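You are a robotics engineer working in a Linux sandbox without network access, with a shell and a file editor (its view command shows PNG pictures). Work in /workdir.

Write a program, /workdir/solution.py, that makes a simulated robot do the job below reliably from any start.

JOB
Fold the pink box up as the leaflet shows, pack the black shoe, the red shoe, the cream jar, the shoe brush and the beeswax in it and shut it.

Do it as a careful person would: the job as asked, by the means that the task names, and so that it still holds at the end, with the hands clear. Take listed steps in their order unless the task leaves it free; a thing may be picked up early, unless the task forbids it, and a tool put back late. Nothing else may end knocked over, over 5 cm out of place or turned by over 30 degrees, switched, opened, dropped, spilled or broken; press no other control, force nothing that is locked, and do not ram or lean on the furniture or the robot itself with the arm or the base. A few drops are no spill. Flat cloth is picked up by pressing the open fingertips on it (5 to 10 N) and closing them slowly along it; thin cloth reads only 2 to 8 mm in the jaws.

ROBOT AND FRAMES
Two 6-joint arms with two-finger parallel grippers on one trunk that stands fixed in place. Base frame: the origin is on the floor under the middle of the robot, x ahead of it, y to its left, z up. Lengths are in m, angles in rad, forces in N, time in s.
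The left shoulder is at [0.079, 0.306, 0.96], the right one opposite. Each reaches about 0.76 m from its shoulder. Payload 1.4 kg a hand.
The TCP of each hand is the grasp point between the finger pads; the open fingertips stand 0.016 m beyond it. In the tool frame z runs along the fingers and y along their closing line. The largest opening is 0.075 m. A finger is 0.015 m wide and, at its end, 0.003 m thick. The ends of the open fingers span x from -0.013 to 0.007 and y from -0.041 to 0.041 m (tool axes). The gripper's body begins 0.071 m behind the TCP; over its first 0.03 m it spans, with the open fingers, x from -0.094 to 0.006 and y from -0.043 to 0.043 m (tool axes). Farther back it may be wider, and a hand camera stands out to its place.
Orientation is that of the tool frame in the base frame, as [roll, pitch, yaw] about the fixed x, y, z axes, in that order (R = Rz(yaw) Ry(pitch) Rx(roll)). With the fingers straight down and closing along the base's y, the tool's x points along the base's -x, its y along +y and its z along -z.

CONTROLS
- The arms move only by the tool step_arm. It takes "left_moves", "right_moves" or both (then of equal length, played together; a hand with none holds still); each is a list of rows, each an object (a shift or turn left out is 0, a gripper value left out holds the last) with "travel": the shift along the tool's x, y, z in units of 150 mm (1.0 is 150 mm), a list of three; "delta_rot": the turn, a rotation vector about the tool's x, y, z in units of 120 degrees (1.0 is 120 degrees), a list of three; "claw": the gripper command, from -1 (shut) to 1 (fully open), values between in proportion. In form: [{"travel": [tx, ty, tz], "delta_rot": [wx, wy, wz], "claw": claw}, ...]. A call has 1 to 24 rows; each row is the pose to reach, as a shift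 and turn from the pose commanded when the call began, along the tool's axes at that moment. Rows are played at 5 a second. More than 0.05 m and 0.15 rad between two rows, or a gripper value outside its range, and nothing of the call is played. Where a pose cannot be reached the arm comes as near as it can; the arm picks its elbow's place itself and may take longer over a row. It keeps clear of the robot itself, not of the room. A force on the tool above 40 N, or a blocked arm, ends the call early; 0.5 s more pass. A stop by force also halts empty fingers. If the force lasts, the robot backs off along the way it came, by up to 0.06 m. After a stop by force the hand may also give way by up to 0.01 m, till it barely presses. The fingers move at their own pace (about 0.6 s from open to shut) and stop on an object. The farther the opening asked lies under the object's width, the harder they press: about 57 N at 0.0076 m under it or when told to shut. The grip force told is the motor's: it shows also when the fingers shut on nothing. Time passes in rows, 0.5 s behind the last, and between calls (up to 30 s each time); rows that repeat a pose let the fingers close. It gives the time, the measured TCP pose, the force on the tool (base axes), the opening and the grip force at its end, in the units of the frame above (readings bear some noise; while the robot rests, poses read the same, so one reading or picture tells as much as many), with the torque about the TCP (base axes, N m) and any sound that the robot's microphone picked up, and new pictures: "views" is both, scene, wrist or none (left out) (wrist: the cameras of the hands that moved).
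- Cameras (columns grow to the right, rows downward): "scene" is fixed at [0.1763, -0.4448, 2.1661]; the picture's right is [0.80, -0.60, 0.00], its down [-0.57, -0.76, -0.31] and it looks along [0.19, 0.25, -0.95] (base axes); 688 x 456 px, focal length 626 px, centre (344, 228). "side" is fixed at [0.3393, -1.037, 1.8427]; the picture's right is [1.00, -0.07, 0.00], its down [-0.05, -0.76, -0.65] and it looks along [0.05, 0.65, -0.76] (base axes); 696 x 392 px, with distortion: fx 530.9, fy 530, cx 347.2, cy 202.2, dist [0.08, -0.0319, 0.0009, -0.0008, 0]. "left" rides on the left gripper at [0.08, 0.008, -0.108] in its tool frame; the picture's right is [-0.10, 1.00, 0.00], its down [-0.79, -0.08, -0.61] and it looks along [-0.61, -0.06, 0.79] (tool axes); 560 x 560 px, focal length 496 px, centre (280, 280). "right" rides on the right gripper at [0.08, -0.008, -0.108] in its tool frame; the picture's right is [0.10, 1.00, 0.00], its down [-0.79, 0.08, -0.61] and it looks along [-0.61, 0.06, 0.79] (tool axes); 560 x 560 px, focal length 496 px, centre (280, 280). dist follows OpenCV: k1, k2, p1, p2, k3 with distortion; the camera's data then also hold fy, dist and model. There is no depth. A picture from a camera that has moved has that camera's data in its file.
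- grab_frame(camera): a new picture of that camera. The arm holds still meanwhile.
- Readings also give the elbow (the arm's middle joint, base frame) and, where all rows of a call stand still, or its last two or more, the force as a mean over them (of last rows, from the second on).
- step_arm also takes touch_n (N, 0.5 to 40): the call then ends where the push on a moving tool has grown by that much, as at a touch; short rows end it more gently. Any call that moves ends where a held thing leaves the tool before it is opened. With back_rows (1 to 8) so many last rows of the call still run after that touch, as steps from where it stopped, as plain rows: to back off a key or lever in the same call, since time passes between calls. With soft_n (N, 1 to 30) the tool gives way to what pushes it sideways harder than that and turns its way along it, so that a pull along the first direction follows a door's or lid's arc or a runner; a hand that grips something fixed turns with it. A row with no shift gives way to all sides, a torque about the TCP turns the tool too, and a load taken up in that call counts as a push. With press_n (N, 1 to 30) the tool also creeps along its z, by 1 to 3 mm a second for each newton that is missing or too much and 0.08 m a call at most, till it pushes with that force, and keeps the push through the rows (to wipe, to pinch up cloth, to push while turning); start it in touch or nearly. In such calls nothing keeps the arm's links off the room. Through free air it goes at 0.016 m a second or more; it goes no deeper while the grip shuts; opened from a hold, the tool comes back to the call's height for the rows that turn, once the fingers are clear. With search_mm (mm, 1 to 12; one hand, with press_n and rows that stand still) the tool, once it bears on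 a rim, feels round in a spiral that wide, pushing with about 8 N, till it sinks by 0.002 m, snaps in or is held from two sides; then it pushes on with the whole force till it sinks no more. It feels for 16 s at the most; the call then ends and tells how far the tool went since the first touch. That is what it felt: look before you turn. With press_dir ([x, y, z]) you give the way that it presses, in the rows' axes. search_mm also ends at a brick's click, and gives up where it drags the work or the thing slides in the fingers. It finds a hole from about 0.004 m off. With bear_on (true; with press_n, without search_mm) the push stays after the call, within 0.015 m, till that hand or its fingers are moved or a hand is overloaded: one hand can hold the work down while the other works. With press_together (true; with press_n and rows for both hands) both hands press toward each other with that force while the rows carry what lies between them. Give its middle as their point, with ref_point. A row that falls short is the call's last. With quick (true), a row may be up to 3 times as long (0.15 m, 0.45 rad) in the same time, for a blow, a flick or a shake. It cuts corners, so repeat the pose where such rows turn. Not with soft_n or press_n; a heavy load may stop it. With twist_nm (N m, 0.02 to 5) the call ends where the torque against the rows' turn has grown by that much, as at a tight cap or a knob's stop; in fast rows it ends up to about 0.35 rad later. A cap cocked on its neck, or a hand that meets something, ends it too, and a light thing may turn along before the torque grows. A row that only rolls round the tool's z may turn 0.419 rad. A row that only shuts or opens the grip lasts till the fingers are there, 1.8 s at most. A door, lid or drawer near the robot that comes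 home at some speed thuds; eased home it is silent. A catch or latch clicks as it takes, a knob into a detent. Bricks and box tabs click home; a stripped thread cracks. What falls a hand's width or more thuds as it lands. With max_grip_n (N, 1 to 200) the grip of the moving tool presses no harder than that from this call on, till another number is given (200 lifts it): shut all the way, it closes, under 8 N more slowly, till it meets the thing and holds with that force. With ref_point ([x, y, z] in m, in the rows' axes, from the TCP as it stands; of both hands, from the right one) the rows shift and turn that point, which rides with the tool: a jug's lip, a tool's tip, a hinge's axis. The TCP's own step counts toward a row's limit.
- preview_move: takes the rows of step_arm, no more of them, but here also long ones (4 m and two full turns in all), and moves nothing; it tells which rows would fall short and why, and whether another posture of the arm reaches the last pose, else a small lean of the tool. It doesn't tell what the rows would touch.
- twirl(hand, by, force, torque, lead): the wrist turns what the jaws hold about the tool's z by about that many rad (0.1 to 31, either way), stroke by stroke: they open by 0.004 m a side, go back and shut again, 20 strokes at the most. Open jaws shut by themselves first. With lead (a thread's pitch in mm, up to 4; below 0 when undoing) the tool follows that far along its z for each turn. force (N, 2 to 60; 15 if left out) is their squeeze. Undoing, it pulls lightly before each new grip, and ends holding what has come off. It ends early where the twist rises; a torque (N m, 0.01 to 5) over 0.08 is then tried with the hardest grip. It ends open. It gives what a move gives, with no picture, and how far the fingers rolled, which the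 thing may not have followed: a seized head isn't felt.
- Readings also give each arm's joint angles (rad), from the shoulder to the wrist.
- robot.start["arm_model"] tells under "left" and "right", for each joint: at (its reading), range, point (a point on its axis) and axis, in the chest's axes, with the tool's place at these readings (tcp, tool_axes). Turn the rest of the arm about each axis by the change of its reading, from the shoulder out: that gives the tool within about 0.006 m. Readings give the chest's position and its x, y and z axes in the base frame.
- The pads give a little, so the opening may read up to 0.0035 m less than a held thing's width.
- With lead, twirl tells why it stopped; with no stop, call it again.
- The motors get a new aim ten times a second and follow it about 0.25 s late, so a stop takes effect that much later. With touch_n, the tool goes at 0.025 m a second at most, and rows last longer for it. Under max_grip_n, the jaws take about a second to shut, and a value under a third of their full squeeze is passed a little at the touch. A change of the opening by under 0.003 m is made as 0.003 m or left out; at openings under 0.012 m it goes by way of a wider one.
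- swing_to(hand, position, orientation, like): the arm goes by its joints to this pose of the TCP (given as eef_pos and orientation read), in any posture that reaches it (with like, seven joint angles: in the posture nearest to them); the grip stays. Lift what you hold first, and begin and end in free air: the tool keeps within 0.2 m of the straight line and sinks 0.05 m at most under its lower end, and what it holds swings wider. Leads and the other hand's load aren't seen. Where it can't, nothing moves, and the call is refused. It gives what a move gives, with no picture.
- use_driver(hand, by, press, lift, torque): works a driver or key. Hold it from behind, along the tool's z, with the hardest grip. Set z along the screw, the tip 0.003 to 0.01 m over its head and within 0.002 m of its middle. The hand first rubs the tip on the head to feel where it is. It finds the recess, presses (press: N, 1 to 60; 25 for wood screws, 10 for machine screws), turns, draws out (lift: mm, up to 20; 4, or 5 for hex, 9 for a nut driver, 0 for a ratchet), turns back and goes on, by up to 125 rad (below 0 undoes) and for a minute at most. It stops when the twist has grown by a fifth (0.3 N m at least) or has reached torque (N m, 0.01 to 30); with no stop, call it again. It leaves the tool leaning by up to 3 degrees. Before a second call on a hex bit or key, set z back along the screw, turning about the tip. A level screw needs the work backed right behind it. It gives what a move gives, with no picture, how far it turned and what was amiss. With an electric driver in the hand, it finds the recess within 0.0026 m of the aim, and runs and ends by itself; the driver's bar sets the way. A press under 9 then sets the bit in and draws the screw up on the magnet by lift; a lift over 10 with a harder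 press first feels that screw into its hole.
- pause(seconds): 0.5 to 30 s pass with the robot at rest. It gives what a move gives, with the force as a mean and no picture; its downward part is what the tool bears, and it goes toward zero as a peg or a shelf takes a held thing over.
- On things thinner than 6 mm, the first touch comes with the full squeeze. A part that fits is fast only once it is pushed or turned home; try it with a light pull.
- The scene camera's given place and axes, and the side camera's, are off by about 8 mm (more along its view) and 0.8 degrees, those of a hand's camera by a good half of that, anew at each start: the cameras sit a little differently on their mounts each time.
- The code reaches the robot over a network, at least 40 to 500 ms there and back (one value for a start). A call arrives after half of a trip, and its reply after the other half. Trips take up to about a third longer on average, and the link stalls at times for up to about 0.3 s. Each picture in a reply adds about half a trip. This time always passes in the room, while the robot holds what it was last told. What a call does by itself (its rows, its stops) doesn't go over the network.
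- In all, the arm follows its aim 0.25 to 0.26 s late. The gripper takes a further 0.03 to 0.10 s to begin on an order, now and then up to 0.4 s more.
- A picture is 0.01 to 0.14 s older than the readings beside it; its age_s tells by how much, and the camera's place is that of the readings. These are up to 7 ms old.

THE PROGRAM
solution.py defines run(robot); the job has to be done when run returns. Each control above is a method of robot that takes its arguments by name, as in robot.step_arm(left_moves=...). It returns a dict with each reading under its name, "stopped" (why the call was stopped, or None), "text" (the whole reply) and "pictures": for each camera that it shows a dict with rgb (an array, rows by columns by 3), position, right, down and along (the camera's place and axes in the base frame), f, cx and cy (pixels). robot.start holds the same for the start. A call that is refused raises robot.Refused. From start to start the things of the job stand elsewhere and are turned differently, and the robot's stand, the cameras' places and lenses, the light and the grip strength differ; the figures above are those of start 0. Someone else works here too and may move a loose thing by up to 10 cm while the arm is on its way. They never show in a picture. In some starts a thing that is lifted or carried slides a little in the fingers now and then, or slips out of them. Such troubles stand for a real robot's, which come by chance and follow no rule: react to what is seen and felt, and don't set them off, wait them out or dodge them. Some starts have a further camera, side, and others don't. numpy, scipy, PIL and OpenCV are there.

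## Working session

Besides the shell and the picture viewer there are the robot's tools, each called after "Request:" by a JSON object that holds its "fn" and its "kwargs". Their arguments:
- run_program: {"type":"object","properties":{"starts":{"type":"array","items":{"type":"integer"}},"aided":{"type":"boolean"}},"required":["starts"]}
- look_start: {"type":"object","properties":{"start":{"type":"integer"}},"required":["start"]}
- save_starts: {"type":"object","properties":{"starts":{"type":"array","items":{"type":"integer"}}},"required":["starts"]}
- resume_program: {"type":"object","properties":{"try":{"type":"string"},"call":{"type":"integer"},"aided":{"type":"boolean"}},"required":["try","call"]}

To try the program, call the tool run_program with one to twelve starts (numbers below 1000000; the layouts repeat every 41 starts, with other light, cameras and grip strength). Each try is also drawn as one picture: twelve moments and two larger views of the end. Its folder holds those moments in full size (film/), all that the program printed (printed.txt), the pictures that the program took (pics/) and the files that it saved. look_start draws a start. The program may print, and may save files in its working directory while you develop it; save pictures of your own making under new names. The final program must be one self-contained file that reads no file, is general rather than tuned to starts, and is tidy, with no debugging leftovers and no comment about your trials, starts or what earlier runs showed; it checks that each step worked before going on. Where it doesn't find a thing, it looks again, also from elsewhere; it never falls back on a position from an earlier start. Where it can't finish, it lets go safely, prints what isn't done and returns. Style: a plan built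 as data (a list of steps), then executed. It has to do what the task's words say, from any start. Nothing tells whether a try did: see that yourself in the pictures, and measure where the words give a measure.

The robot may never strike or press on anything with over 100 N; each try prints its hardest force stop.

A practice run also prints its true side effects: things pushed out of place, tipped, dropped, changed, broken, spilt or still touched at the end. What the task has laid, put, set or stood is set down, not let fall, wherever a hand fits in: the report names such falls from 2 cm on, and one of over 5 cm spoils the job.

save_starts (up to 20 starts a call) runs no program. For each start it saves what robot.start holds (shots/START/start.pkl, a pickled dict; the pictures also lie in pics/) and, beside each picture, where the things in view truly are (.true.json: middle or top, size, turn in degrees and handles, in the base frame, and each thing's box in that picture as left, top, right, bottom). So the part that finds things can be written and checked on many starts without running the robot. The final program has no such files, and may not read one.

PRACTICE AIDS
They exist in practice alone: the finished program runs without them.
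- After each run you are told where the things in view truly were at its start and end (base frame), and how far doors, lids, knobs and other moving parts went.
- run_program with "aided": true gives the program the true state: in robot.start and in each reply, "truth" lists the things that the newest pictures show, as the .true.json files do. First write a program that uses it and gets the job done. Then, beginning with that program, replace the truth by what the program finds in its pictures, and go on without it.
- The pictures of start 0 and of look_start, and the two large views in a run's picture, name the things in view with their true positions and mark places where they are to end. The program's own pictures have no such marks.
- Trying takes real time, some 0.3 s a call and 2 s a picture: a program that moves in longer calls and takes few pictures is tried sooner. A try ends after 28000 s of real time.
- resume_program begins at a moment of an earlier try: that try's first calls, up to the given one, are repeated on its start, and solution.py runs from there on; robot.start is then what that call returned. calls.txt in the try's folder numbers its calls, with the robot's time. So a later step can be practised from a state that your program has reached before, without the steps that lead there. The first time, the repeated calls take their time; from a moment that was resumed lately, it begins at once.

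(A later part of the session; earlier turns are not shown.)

View /workdir/v/a.png

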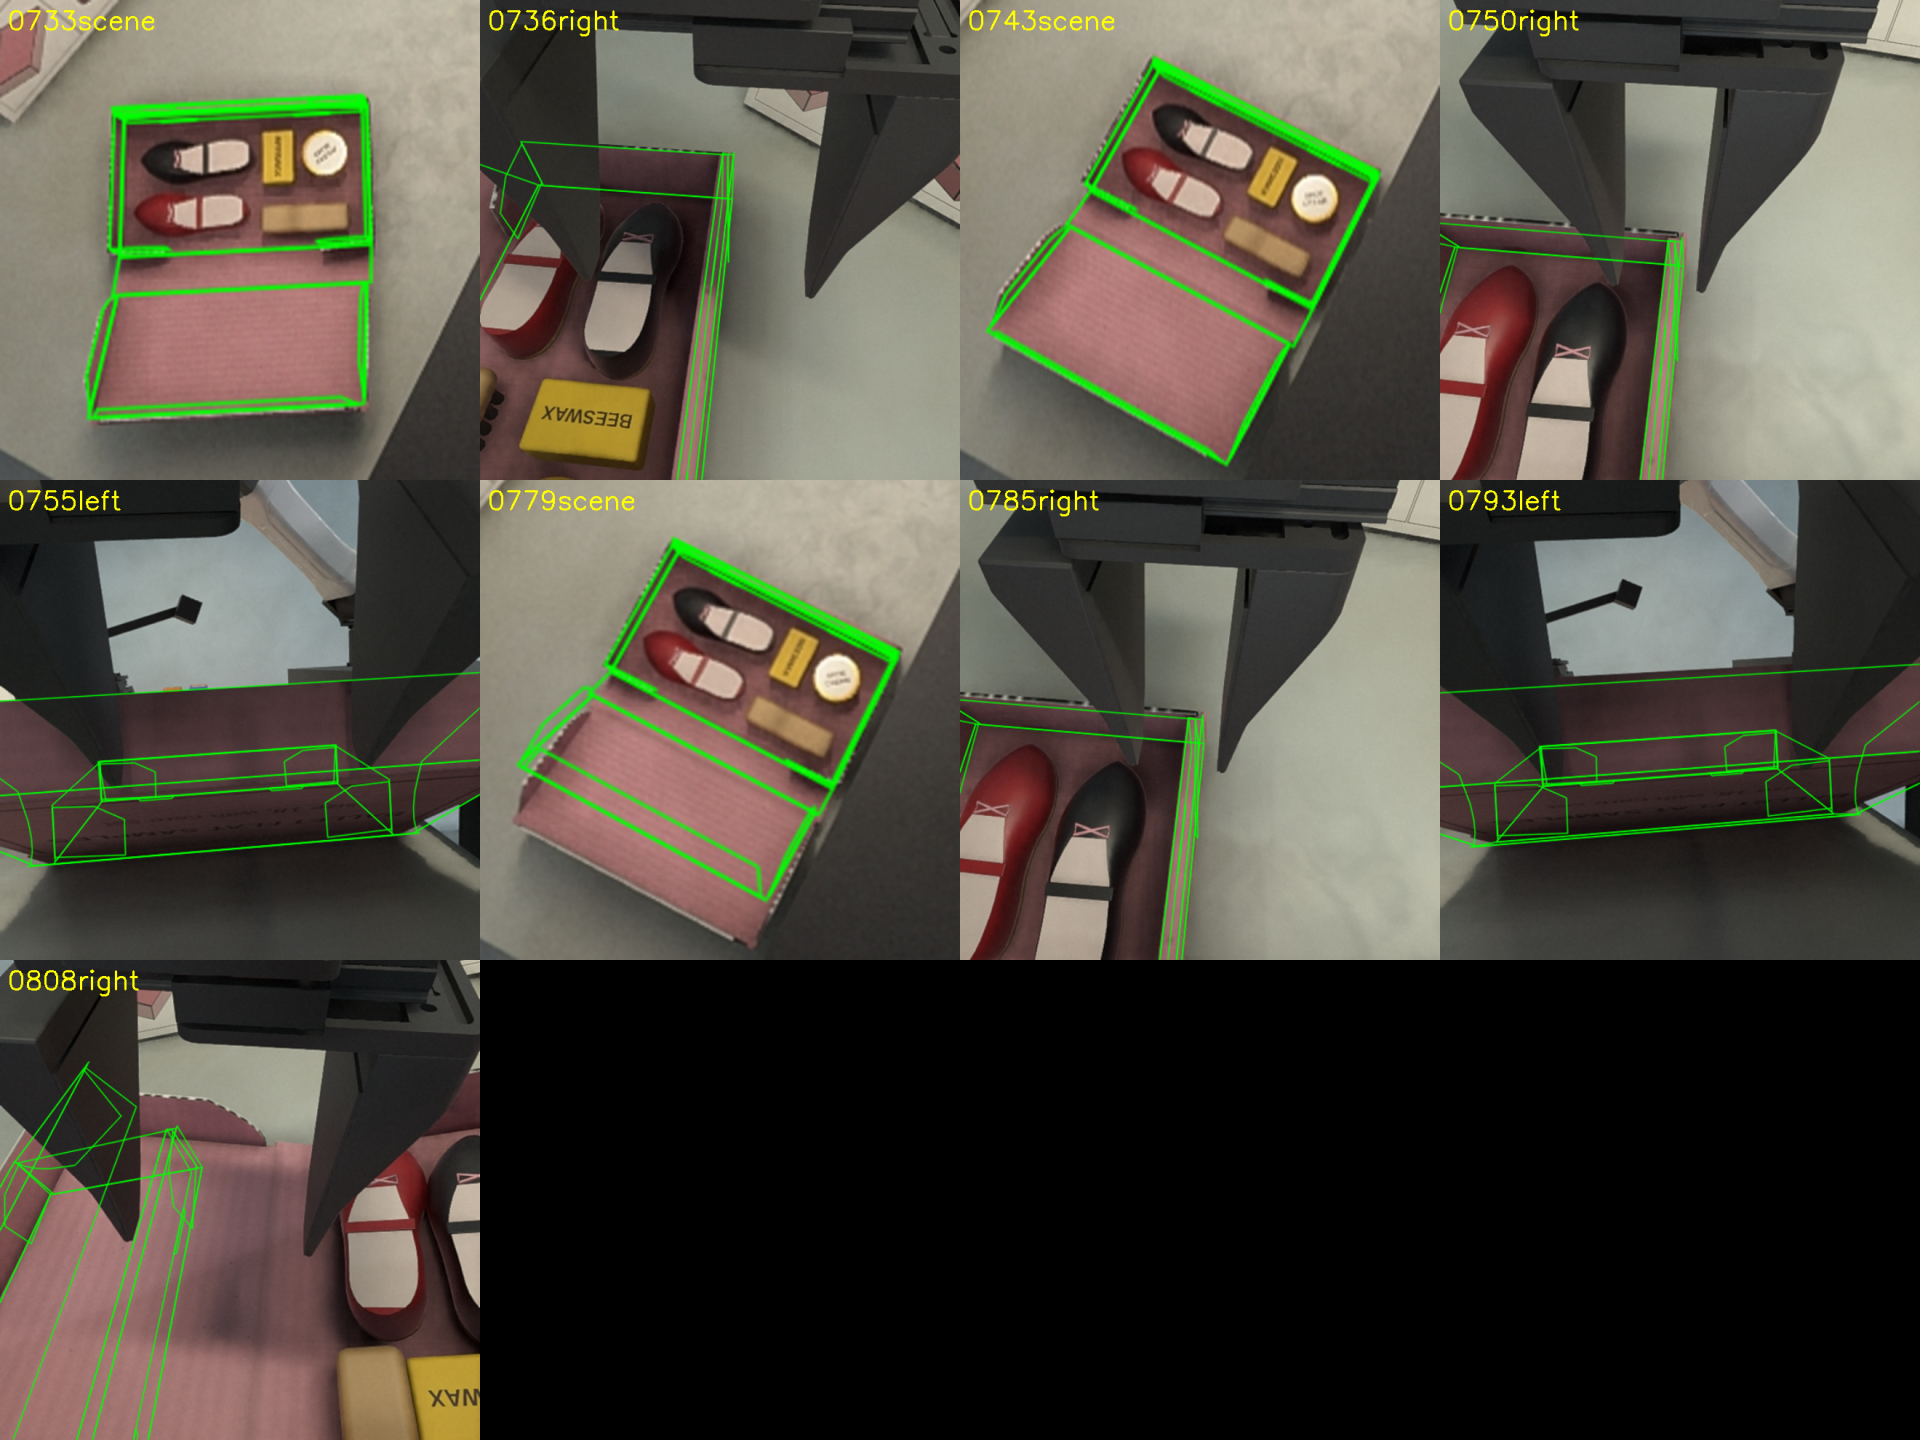

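```bash
cd /workdir; cat src/d_see.py; grep -h " hold miss" runs/11[12]_*/log.txt | grep -o "BW[0-9]* *\(LID[0-9]*\)\?" | awk '{print $2}' | sort | uniq -c
```

```text
# ---------------------------------------------------------------- seeing

# One finger's outline as its hand camera sees it (tool axes, y counted from the pad).
FINGER = np.array([(-34.28, 0, -24), (-6.22, 0, 15.04), (6.55, 0, 15.04), (6.55, 2.73, 15.04),
                   (6.55, 7.46, -11.94), (6.55, 15.39, -31)])
FINGER_SAMPLES = ((0.05, 0.93, 14), (0.2, 0.8, 4), (0.35, 0.65, 3), (0.12, 0.85, 8), (0.12, 0.9, 10))


class View:
    """One picture, with what the robot read when it was taken."""

    def __init__(self, camera, picture, arm=None):
        self.camera, self.focal = camera, picture["f"]
        self.centre = np.array([picture["cx"], picture["cy"]], float)
        axes = Rotation.from_matrix(np.c_[picture["right"], picture["down"], picture["along"]]).as_matrix()
        self.mount = pose_of(axes, np.array(picture["position"]) * 1000)
        if arm:
            self.mount = inverse(arm.read_pose()) @ self.mount
            self.joints, self.gap = arm.bent_joints(), arm.gap()
        self.rgb = cv2.GaussianBlur(picture["rgb"].astype(np.float32), (0, 0), 0.8)
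        red, green, blue = np.moveaxis(self.rgb, 2, 0)
        self.bright = self.rgb.max(2)
        self.redness, self.blueness = (red - green) / (red + green + 10), (blue - green) / (blue + green + 10)
        lit = np.percentile(self.bright[:len(red) * 2 // 3], 70)
        self.clear = cv2.erode((self.bright > 0.45 * lit).astype(np.uint8), np.ones((5, 5))) > 0
        card = self.clear & (self.redness > 0.1) & (self.redness < 0.24) & (self.blueness > -0.05)
        self.card_redness = np.median(self.redness[card]) if card.sum() > 300 else 0.16
        self.pink = np.clip((self.redness - self.card_redness) / 0.16 + 1, -0.2, 1.2)
        self.clear &= (self.redness < self.card_redness + 0.14) & ((self.pink < 0.4) | (self.blueness > -0.08))

    def pixels(self, points):
        """Where points, given in the camera's frame, fall in the picture."""
        return points[..., :2] / np.maximum(points[..., 2:], 5) * self.focal + self.centre

    def hull(self, points):
        return cv2.convexHull(np.round(np.clip(self.pixels(points), -9000, 9000)).astype(np.int32))

    def card_votes(self):
        return cv2.GaussianBlur(np.where(self.clear, np.clip(2 * self.pink - 1, -1, 1), 0).astype(np.float32), (0, 0), 1.5)

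    def tints(self):
        """Each pixel's redness, yellowness and brightness against the table's."""
        plain = self.clear & (abs(self.redness) < 0.06) & (abs(self.blueness + 0.03) < 0.06)
        plain &= self.bright >= np.percentile(self.bright[plain], 40) if plain.any() else True
        rgb = self.rgb / (np.median(self.rgb[plain], 0) if plain.sum() > 500 else np.median(self.bright))
        red, green, blue = np.moveaxis(rgb, 2, 0)
        return np.dstack([(red - green) / (red + green + 0.05), (green - blue) / (green + blue + 0.05), rgb.max(2)])

    def unhidden(self):
        """For each pixel, 0 where the camera's own hand hides the table, and else 1."""
        hidden = np.zeros(self.bright.shape, np.uint8)
        if self.camera in HANDS:
            finger = np.r_[FINGER, [(-94, 0, -40), (-94, 24, -40), (6.6, 24, -40), (6.6, 24, -70)]] + (0, self.gap / 2, 0)
            for part in (finger, finger * (1, -1, 1), grid((-120, 8), (-70, 70), (-56, -70))):
                cv2.fillConvexPoly(hidden, self.hull(apply(inverse(self.mount), part)), 1)
        return 1 - ((cv2.dilate(hidden, np.ones((61, 61))) > 0) & (self.tints[..., 2] < 0.55)).astype(np.float32)

    @functools.lru_cache(8)
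    def votes(self, colour):
        """For each pixel that shows the table, 1 where it has a colour and -1 where it has not."""
        low, high = np.array(colour, np.float32).T
        return np.clip(np.minimum(self.tints - low, high - self.tints) / np.float32([0.02, 0.03, 0.1]), -1, 1).min(2) * self.unhidden


def sample(image, pixels, outside=0.0, order=1):
    return map_coordinates(image, [pixels[..., 1], pixels[..., 0]], order=order, cval=outside, output=np.float32)


def find_edges(image, usable, pixels, normals, reach, least):
    """Along each normal, the offset of the image's steepest fall, and whether there is one."""
    offsets = np.arange(-reach - 2, reach + 2.1, 0.5)
    spots = pixels[:, None] + normals[:, None] * offsets[:, None]
    values, good = sample(image, spots), sample(usable.astype(np.uint8), spots, order=0)
    fall = (values[:, :-6] - values[:, 6:]) * good[:, :-6] * good[:, 6:] * good[:, 3:-3]
    offsets = offsets[3:-3]
    best = np.clip((fall * (1 - 0.3 * abs(offsets) / reach)).argmax(1), 1, len(offsets) - 2)
    before, peak, after = (fall[np.arange(len(best)), best + i] for i in (-1, 0, 1))
    found = (peak > least) & (before > 0) & (after > 0) & (peak >= 0.95 * np.maximum(before, after))
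    return offsets[best] + np.clip(0.25 * (before - after) / np.minimum(before - 2 * peak + after, -1e-6), -0.5, 0.5), found


class World:
    """A Kalman filter over the box's place and creases, the arms' joint offsets and the cameras' mounts."""

    BOX = np.arange(3)
    ANGLE = {name: 3 + i for i, name in enumerate(HINGES)}
    OFFSETS = {"left": np.arange(17, 23), "right": np.arange(23, 29)}
    MOUNT = {"left": np.arange(29, 35), "right": np.arange(35, 41), "scene": np.arange(41, 47)}
    STAND = {"left": np.arange(47, 52), "right": np.arange(52, 57)}
    JITTER = np.arange(57, 63)
    JITTER_SPREAD = [0.7, 0.7, 0.7, 0.12, 0.12, 0.12]

    def __init__(self):
        joints, mount = [1.0, 1.0, 1.0, 3.0, 3.0, 3.0], [4.5, 4.5, 5.0, 0.35, 0.35, 0.35]
        spread = ([50, 50, 20] + [0.05] * len(HINGES) + joints * 2 + mount * 2 + [8, 8, 14, 0.8, 0.8, 0.8]
                  + [8, 5, 4, 0.5, 0.7] * 2 + self.JITTER_SPREAD)
        self.state, self.covariance = np.zeros(len(spread)), np.diag(np.square(spread))
        self.state[0] = 400.0

    def offsets(self, hand):
        return np.radians(self.state[self.OFFSETS[hand]])

    def stand(self, hand, state=None):
        """The small pose by which an arm as a whole stands off its nominal place."""
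        return FOOT[hand] @ nudge(np.r_[(self.state if state is None else state)[self.STAND[hand]], 0]) @ inverse(FOOT[hand])

    def box(self, state=None):
        return box_at(*(self.state if state is None else state)[self.BOX])

    def angle(self, name):
        return self.state[self.ANGLE[name]]

    def angles(self, state=None):
        return {name: (self.state if state is None else state)[i] for name, i in self.ANGLE.items()}

    def panels(self, state=None):
        return unfold(self.box(state), self.angles(state))

    def camera(self, view, state=None):
        state = self.state if state is None else state
        pose = view.mount @ nudge(state[self.MOUNT[view.camera]]) @ nudge(state[self.JITTER])
        if view.camera in HANDS:
            joints = view.joints + np.radians(state[self.OFFSETS[view.camera]])
            pose = self.stand(view.camera, state) @ forward(view.camera, joints) @ pose
        return pose

    def doubt_box(self, shift_by, turn_by):
        self.covariance[self.BOX, self.BOX] += np.square([shift_by, shift_by, turn_by])

    def set_angle(self, name, angle, spread):
        self._reset(self.ANGLE[name], angle, spread)

    def set_box(self, box, shift_by, turn_by):
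        self.state[self.BOX] = place_of(box)
        self.doubt_box(shift_by, turn_by)

    def _reset(self, index, value, spread):
        self.state[index] = value
        self.covariance[index, :] = self.covariance[:, index] = 0
        self.covariance[index, index] = np.square(spread)

    def _fit(self, state, active, measure, reaches):
        """Iterate edge search and a robust Gauss-Newton step; gives the state, its covariance and the last misses."""
        prior, state = np.linalg.inv(self.covariance), state.copy()
        for reach in reaches:
            offset, expected = measure(state, reach)
            misses, slopes = offset(state), np.zeros((0, len(state)))
            if len(misses) < 12:
                return self.state, self.covariance, misses, expected
            slopes = np.zeros((len(misses), len(state)))
            for i in active:
                moved = state.copy()
                moved[i] += 0.01
                slopes[:, i] = (offset(moved) - misses) / 0.01
            scale, step = max(0.7, reach / 5), np.zeros(len(state))
            for _ in range(6):
                weights = 1 / (1 + ((misses + slopes @ step) / scale) ** 2) / (2 * scale) ** 2
                information = prior + slopes.T @ (slopes * weights[:, None])
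                step = -np.linalg.solve(information, slopes.T @ (weights * misses) + prior @ (state - self.state))
            state += step
            misses = misses + slopes @ step
        return state, np.linalg.inv(information), misses, expected

    def _accept(self, state, covariance):
        self.state, self.covariance = state, covariance
        self._reset(self.JITTER, 0.0, self.JITTER_SPREAD)

    def see_fingers(self, view):
        """Calibrate a hand camera's mount from the outline of its own fingers."""
        points = np.concatenate([FINGER[i] + np.linspace(*shares)[:, None] * (FINGER[i + 1] - FINGER[i])
                                 for i, shares in enumerate(FINGER_SAMPLES)]) + (0, view.gap / 2, 0)
        along = np.concatenate([np.tile(unit(FINGER[i + 1] - FINGER[i]), (shares[2], 1))
                                for i, shares in enumerate(FINGER_SAMPLES)])
        points, along = np.r_[points, points * (1, -1, 1)], np.r_[along, -along * (1, -1, 1)]
        index = self.MOUNT[view.camera]

        def pixels(state, at):
            return view.pixels(apply(inverse(view.mount @ nudge(state[index])), at))

        def measure(state, reach):
            start = pixels(state, points)
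            normals = unit(pixels(state, points + along) - start) @ [[0, -1], [1, 0]]
            offsets, found = find_edges(-view.bright, view.bright >= 0, start, normals, reach, 25)
            edges = start + normals * offsets[:, None]
            return (lambda trial: ((pixels(trial, points) - edges) * normals).sum(1)[found]), len(points)

        state, covariance, misses, expected = self._fit(self.state, index, measure, (35, 25, 12, 8, 5, 3, 3))
        good = (abs(misses) < 0.8).sum() > 0.7 * expected
        if good:
            self._accept(state, covariance)
        return good

    def _outline(self, view, state, free):
        """The rim points that stand against the background: per panel, and all their pixels and outward normals."""
        to_camera = inverse(self.camera(view, state))
        poses = {name: to_camera @ pose for name, pose in self.panels(state).items()}
        covered = np.zeros(view.pink.shape, np.uint8)
        for name, pose in poses.items():
            cv2.fillConvexPoly(covered, view.hull(apply(pose, SLABS[name])), 1)
        rims, spots, normals = {}, [], []
        for name, pose in poses.items():
            points, along = RIMS[name]
            eye = inverse(pose)[:3, 3]
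            across = unit(np.cross(along, points - eye))
            across *= np.sign((across * np.cross(along, (0, 0, 1))).sum(1))[:, None]
            points = points + np.sign(across[:, 2:]) * (0, 0, CARD / 2)
            seen = apply(pose, points)
            spot = view.pixels(seen)
            normal = unit(view.pixels(apply(pose, points + along)) - spot) @ [[0, -1], [1, 0]]
            normal *= np.sign(((view.pixels(apply(pose, points + across)) - spot) * normal).sum(1))[:, None]
            keep = seen[:, 2] > 30
            for distance in (2, (2 + free) / 2, free):
                keep &= sample(covered, spot + normal * distance, 1, 0) == 0
            rims[name] = points[keep]
            spots.append(spot[keep])
            normals.append(normal[keep])
        return rims, np.concatenate(spots), np.concatenate(normals)

    def see_box(self, view, start=None, wider=(), least=0.6):
        """Fit the box's outline; gives the share of the outline in view that matches, and takes a good fit over."""
        reaches = wider + ((14, 8, 5, 3, 3) if view.camera in HANDS else (5, 4, 3, 2, 2))

        def measure(state, reach):
            rims, spots, normals = self._outline(view, state, reach + 3)
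            offsets, found = find_edges(view.pink, view.clear, spots, normals, reach, 0.3)
            edges = spots + normals * offsets[:, None]

            def offset(trial):
                to_camera, poses = inverse(self.camera(view, trial)), self.panels(trial)
                seen = np.concatenate([apply(to_camera @ poses[name], points) for name, points in rims.items()])
                return ((view.pixels(seen) - edges) * normals).sum(1)[found]

            clear = view.clear.astype(np.uint8)
            return offset, (sample(clear, spots + 4 * normals, 0, 0) * sample(clear, spots - 4 * normals, 0, 0)).sum()

        active = np.r_[self.BOX, self.loose_creases(0.1), self.OFFSETS.get(view.camera, []), self.STAND.get(view.camera, []),
                       self.MOUNT[view.camera], self.JITTER].astype(int)
        state, covariance, misses, expected = self._fit(self.state if start is None else start, active, measure, reaches)
        share = (abs(misses) < 1.3).sum() / max(expected, 30)
        if share > least:
            self._accept(state, covariance)
        return share

    def card_share(self, view, name):
        """The share of a panel's place in the picture that shows lit card."""
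        covered = np.zeros(view.pink.shape, np.uint8)
        cv2.fillConvexPoly(covered, view.hull(apply(inverse(self.camera(view)) @ self.panels()[name], SLABS[name])), 1)
        return (view.card_votes[cv2.erode(covered, np.ones((7, 7))) > 0] > 0).mean()

    def loose_creases(self, spread=8.0):
        return [i for i in self.ANGLE.values() if self.covariance[i, i] > spread ** 2]

    def search_angles(self, view):
        """Give the creases that are much in doubt the angles with which the box covers the picture's pink best."""
        loose, to_camera, state = self.loose_creases(), inverse(self.camera(view)), self.state.copy()

        def suits(angles):
            state[loose] = angles
            covered = np.zeros(view.pink.shape, np.uint8)
            for name, pose in self.panels(state).items():
                cv2.fillConvexPoly(covered, view.hull(apply(to_camera @ pose, SLABS[name])), 1)
            return view.card_votes[covered > 0].sum() - 4 * (np.square(angles - self.state[loose]) / self.covariance[loose, loose]).sum()

        if loose:
            self._reset(loose, max(grid(*[np.arange(0, 96, 3 * len(loose))] * len(loose)), key=suits), 5)

    def search_box(self, view, shift_by, turn_by, start=None, grain=8.0):
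        """The state with the box at the place, within the given ranges, where its outline suits the picture best."""
        state = (self.state if start is None else start).copy()
        poses, box = self.panels(state), self.box(state)
        camera = self.camera(view, state)
        wide = View.__new__(View)
        wide.focal, wide.centre, wide.pink = 300.0, np.array([450.0, 450.0]), np.zeros((900, 900))
        wide.camera, wide.mount, wide.joints = view.camera, view.mount, getattr(view, "joints", None)
        rims, spots, normals = self._outline(wide, state, 8)
        points = np.concatenate([apply(poses[name], rim) for name, rim in rims.items()])
        outward = np.c_[normals, np.zeros(len(normals))] @ camera[:3, :3].T
        points, outward = points[::3], outward[::3]
        probes = apply(inverse(box), np.concatenate([points + outward * grain * k for k in (-0.7, -2, 0.7, 2)]))
        signs = np.repeat([1, 1, -1, -1], len(points))
        steps = np.arange(-(shift_by // grain), shift_by // grain + 1) * grain
        shifts = np.array([(x, y, 0) for x in steps for y in steps])
        to_camera, best = inverse(camera), (-np.inf, None)
        for turn in np.arange(-(turn_by // (grain / 2)), turn_by // (grain / 2) + 1) * grain / 2:
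            seen = apply(to_camera @ box @ rz(turn), probes) + (shifts @ to_camera[:3, :3].T)[:, None]
            scores = sample(view.card_votes, view.pixels(seen), order=0) @ signs
            if scores.max() > best[0]:
                best = scores.max(), (*shifts[scores.argmax(), :2], turn)
        state[self.BOX] += best[1]
        return state


    176 
      2 LID49
     12 LID50
```

```bash
cd /workdir; for f in runs/11[12]_*/log.txt; do grep -v "    see " $f | awk -v f=$f '/survey/{s=$0} /== DO lid score/{if(!d){d=1; match(s,/BW[0-9]+( LID-?[0-9]+)?/); b=substr(s,RSTART,RLENGTH); match(s,/FLAP[0-9]+/); fl=substr(s,RSTART,RLENGTH)}} d==1&&/check/{c=c" "$(NF-1)$NF} d==1&&/hooked/{print f,b,fl,c; d=2}' ; grep " hold miss" $f | grep -o "BW[0-9]*" | tail -1; done 2>/dev/null | paste - - | cut -c1-150
```

```text
runs/111_start264/log.txt BW27 LID4 FLAP69  0.] [0.90.2]	BW52
runs/111_start269/log.txt BW30 LID-5 FLAP69  [4.10.1] [3.80.1]	BW26
runs/111_start271/log.txt BW25 LID6 FLAP74  [3.90.1] 0.]	BW33
runs/111_start275/log.txt BW27 LID3 FLAP72  [3.0.2] [1.80.5]	BW31
runs/111_start276/log.txt BW25 LID11 FLAP70  [1.70.1] [0.90.3]	BW32
runs/111_start277/log.txt BW37 LID-4 FLAP69  [3.80.4] [1.10.2]	BW52
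runs/111_start278/log.txt BW29 FLAP68  [6.30.3] 0.]	BW51
runs/111_start279/log.txt BW25 LID6 FLAP73  [2.60.1] 0.]	BW32
runs/111_start281/log.txt BW23 LID11 FLAP71  [5.40.1] [2.20.2]	BW32
runs/111_start282/log.txt BW26 LID8 FLAP69  0.] [0.70.3]	BW32
runs/111_start285/log.txt BW25 LID7 FLAP68  [4.0.5] [1.30.1]	BW31
runs/111_start286/log.txt BW19 LID7 FLAP83  [3.20.1] [1.30.1]	BW32
BW29	runs/112_start288/log.txt BW24 LID11 FLAP69  [1.0.2] [5.0.3]
BW20	runs/112_start290/log.txt BW28 LID2 FLAP76  [0.50.2] [0.50.2]
BW31	runs/112_start302/log.txt BW28 FLAP73  [3.10.1] [1.40.1]
BW30	runs/112_start308/log.txt BW29 FLAP71  [1.0.2] [0.90.1]
BW33	runs/112_start309/log.txt BW26 LID4 FLAP73  0.] [1.50.4]
BW31	runs/112_start313/log.txt BW24 LID10 FLAP65  [3.70.3] [0.90.4]
BW33	runs/112_start319/log.txt BW28 LID4 FLAP72  0.] [0.30.3]
BW32	runs/112_start321/log.txt BW24 FLAP72  [1.40.1] [2.20.2]
BW28	BW33
BW37	
```

```bash
cd /workdir && wc -l src/*.py && cat src/f_plan.py
```

```text
   267 src/a_geom.py
    98 src/b_box.py
   220 src/c_arm.py
   295 src/d_see.py
   126 src/d_things.py
   233 src/e_start.py
   199 src/f_plan.py
   442 src/g_fold.py
   311 src/h_pack.py
   167 src/i_move.py
   233 src/j_shut.py
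   216 src/k_run.py
  2807 total
# ---------------------------------------------------------------- arranging the two arms

FINGER_END = 6.3            # half the width of a fingertip
ENOUGH = 22.0               # more room than this is worth nothing
FRONT = family("front wall") + ["left front ear", "right front ear"]


class Way:
    """A way to use one hand on the box. It is laid out in the box's frame, and then given to an arm."""

    cost = 0.0

    def given(self, arm, box):
        way = copy.copy(self)
        way.arm, way.frame = arm, box @ self.frame
        return way

    def follow(self, before, after):
        """Go along with the box when it turns out to be a little elsewhere."""
        self.frame = after @ inverse(before) @ self.frame

    def prelude(self):
        """Poses to go through before a hold is taken."""
        return []

    def miss(self):
        """How far the fingertip is from where it was sent, in the base frame."""
        return self.arm.goal.point(self.arm.tool()) - self.arm.goal.point()


class Finger(Way):
    """One finger, steered in the cross-section of a crease: x outward and z up from the hinge line."""

    def __init__(self, frame, sense, pitch, along=0.0):
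        self.frame, self.sense, self.along, self.pitch = frame, sense, along, pitch
        self.cost = abs(pitch) / 8

    def at(self, x, z, lean, gap, force=(0, 0), inner=False):
        """The outer finger's tip, or the inner one's, at a point; lean tips the hand outward."""
        spot = np.array([-FINGER_END * np.sign(self.pitch), self.sense * (gap if inner else -gap) / 2, TIP])
        turn = ry(lean) @ rz(90 * self.sense) @ DOWN @ ry(self.pitch)
        return Pose(self.frame @ shift(x, self.along, z) @ turn @ shift(*-spot), gap,
                    self.frame[:3, :3] @ (force[0], 0, force[1]), spot)

    def place(self):
        return self.arm.goal.point(inverse(self.frame) @ self.arm.tool())[::2]

    def push(self):
        return (self.arm.push() @ self.frame[:3, :3])[::2]


class Hold(Way):
    """Both open fingertips pressing the blank to the table."""

    def __init__(self, spot, roll, lean, force, gap=OPEN):
        self.frame, self.turn = shift(*spot, CARD), rz(roll) @ DOWN @ ry(lean)
        self.spot = np.array([-FINGER_END * np.sign(lean), 0, TIP])
        self.force, self.gap, self.cost = force, gap, abs(lean) / 15

    def at(self, height, share=0.0):
        return Pose(self.frame @ shift(z=height) @ self.turn @ shift(*-self.spot), self.gap,
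                    self.frame[:3, :3] @ self.force * share, self.spot)

    def outline(self):
        return [self.at(65), self.at(32), self.at(0), self.at(0, 1)]


def holds(spots, rolls, force):
    return [Hold(spot, roll + flip, lean, force)
            for spot in spots for roll in rolls for flip in (0, 180) for lean in (-30, -15, 0, 15, 30)]


class Pinch(Way):
    """The jaws hold an upright wall from above."""

    THICKNESS = CARD

    def __init__(self, wall, roll, lean):
        self.frame, self.wall, self.lean, self.cost = np.eye(4), wall, lean, abs(lean) / 10
        self.turn = rz(roll) @ DOWN @ ry(lean) @ shift(z=-TIP)

    def at(self, height, share=0.0):
        return Pose(self.frame @ self.wall @ self.turn @ shift(z=-height), (self.THICKNESS + 18) * (1 - share))

    def outline(self):
        return [self.at(55), self.at(28), self.at(0), self.at(0, 1)]


class FrontPinch(Pinch):
    """A pinch on the doubled front wall. It squeezes the inner wall up a little, so that is first pressed down."""

    THICKNESS, TOP = 9.6, 45.0

    def prelude(self):
        rise = self.TOP - self.wall[2, 3] + FINGER_END * abs(sin(self.lean))
        on_top = shift(*1.5 * self.frame[:3, 1]) @ self.at(rise / cos(self.lean)).tool
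        opened, shut = (Pose(shift(z=8) @ on_top, gap) for gap in (self.at(0).gap, 0.0))
        return [opened, shut, shut, Pose(on_top), *[Pose(on_top, 0.0, (0, 0, -11))] * 3, shut, opened, opened]


def pinches(kind, walls):
    return [kind(wall, roll, lean) for wall in walls for roll in (0, 180) for lean in (-30, -15, 0, 15, 30)]


def front_pinches(*places, height=31):
    return pinches(FrontPinch, [shift(x, -67.4, height) for x in places])


def nearby(points, poses, distance):
    places = poses.tool[..., :3, 3].reshape(-1, 3)
    return points[((points > places.min(0) - distance) & (points < places.max(0) + distance)).all(1)]


def sweep(arm, poses, obstacles, tall=NOTHING, spare=-3):
    """Pose by pose, the room that an arm has, and the balls that it fills: truly, as read and as commanded."""
    world, hand = arm.cell.world, arm.hand
    expected, command, room = arm.plan(poses)
    frames = links(hand, np.stack([expected + world.offsets(hand), expected, command], -2))
    filled = balls(frames, poses.gap[..., None])
    filled[..., 0, :, :] = apply(world.stand(hand), filled[..., 0, :, :])
    tips = apply(poses.tool, np.multiply.outer(poses.gap, [(0, 0.5, 0), (0, -0.5, 0)]) + (0, 0, TIP))
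    rooms = [room, 100 - length(frames[6][..., 2, :3, 3] - frames[6][..., 1, :3, 3]),
             (distance_to(ROUND_BEAM, filled[..., ::2, :, :]) - np.maximum(RADII, 8)).min((-1, -2)),
             np.where((tips[..., 2] < TABLE + 3.5) | (poses.force[..., 2:] < -6), arm.cell.inside_table(tips), ENOUGH).min(-1),
             hand_clearance(poses.tool, poses.gap, nearby(obstacles, poses, 220)) + spare]
    tall = np.r_[tall, obstacles[obstacles[:, 2] > TABLE + 70]]
    if len(tall):
        distances = cKDTree(tall).query(filled[..., 0, BEHIND_HAND, :], distance_upper_bound=110)[0]
        rooms.append((distances - RADII[BEHIND_HAND]).min(-1))
    return np.minimum(np.min(rooms, 0), ENOUGH), filled


def between(these, those):
    """The least room between the balls of two arms: truly, and as the robot reckons when it moves either."""
    these, those = these[..., (0, 2, 1, 2), :, :] - (350, 0, 900), those[..., (0, 1, 2, 2), :, :] - (350, 0, 900)
    these, those = these.astype(np.float32), those.astype(np.float32)
    squares = (these ** 2).sum(-1)[..., None] + (those ** 2).sum(-1)[..., None, :] - 2 * these @ those.swapaxes(-1, -2)
    return (np.sqrt(abs(squares)) - np.maximum(RADII[:, None] + RADII, 10)).min((-1, -2, -3))


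class Ways:
    """Those of some ways for which the box itself leaves room. It is given as points, at once or for each pose."""

    def __init__(self, ways, points):
        poses = stack([stack(way.outline()) for way in ways])
        stages = points if isinstance(points, list) else [points] * poses.gap.shape[1]
        room = np.min([hand_clearance(poses.tool[:, i], poses.gap[:, i], stage) + 3 for i, stage in enumerate(stages)], 0)
        room, self.body = np.minimum(room, hand_bottom(poses.tool, poses.gap).min(1)), np.r_[stages[0], stages[-2]]
        self.ways, self.poses = np.array(ways)[room > 0], poses[room > 0]
        self.room, self.tall = np.minimum(room[room > 0] * 2, ENOUGH), self.body[self.body[:, 2] > 70][::3]

    def open_to(self, arm, box, obstacles, spare=-3):
        """The ways that an arm can go when the box is at a place, as (way, room, balls) and the best first."""
        poses = self.poses.moved(box)
        index = np.flatnonzero(slack(solve(arm.hand, poses.tool)).min(1) > -3)
        off_beam = 2.5 * distance_to(BEAM, apply(box, self.body[::2])).min(initial=ENOUGH) - 5 if len(index) else 0
        if off_beam <= 0:
            return []
        room, filled = sweep(arm, poses[index], obstacles, apply(box, self.tall), spare)
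        found = zip(self.ways[index], np.minimum(room.min(1), self.room[index]).clip(max=off_beam), filled)
        return sorted([option for option in found if option[1] > 0], key=lambda option: option[0].cost - option[1])


def pair_up(arm, box, work, help, least):
    """An arm's best working way, with the best way for the other one to help if that is wanted: (score, ways)."""
    cell, best, helpers = arm.cell, (least, []), None
    other = cell.arms[OTHER[arm.hand]]
    for way, room, filled in work.open_to(arm, box, cell.fixtures):
        if room - way.cost <= best[0]:
            break
        if help is None:
            return room - way.cost, [way.given(arm, box)]
        helpers = help.open_to(other, box, cell.fixtures) if helpers is None else helpers
        hopes = np.array([min(room, its_room) - way.cost - helper.cost for helper, its_room, _ in helpers])
        for first in range(0, len(helpers), 12):
            group = [i for i in np.argsort(-hopes, kind="stable")[first:first + 12] if hopes[i] > best[0]]
            if not group:
                break
            theirs = np.array([helpers[i][2] for i in group])
            spare = np.minimum(between(filled, theirs[:, -1:]).min(1), between(filled[:1], theirs[:, :-1]).min(1))
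            scores = np.minimum(hopes[group], spare - way.cost - [helpers[i][0].cost for i in group])
            if scores.max() > best[0]:
                best = scores.max(), [way.given(arm, box), helpers[group[scores.argmax()]][0].given(other, box)]
    return best


def arrange(cell, phases, box, least):
    """The best score above the least, and the ways, for one hand to work through phases given as (work, help)."""
    best = least, []
    for arm in cell.arms.values():
        score, ways = ENOUGH, []
        for work, help in phases:
            its_score, its_ways = pair_up(arm, box, work, help, best[0])
            score, ways = min(score, its_score), ways + its_ways
            if not its_ways:
                break
        else:
            best = score, ways
    return best
```

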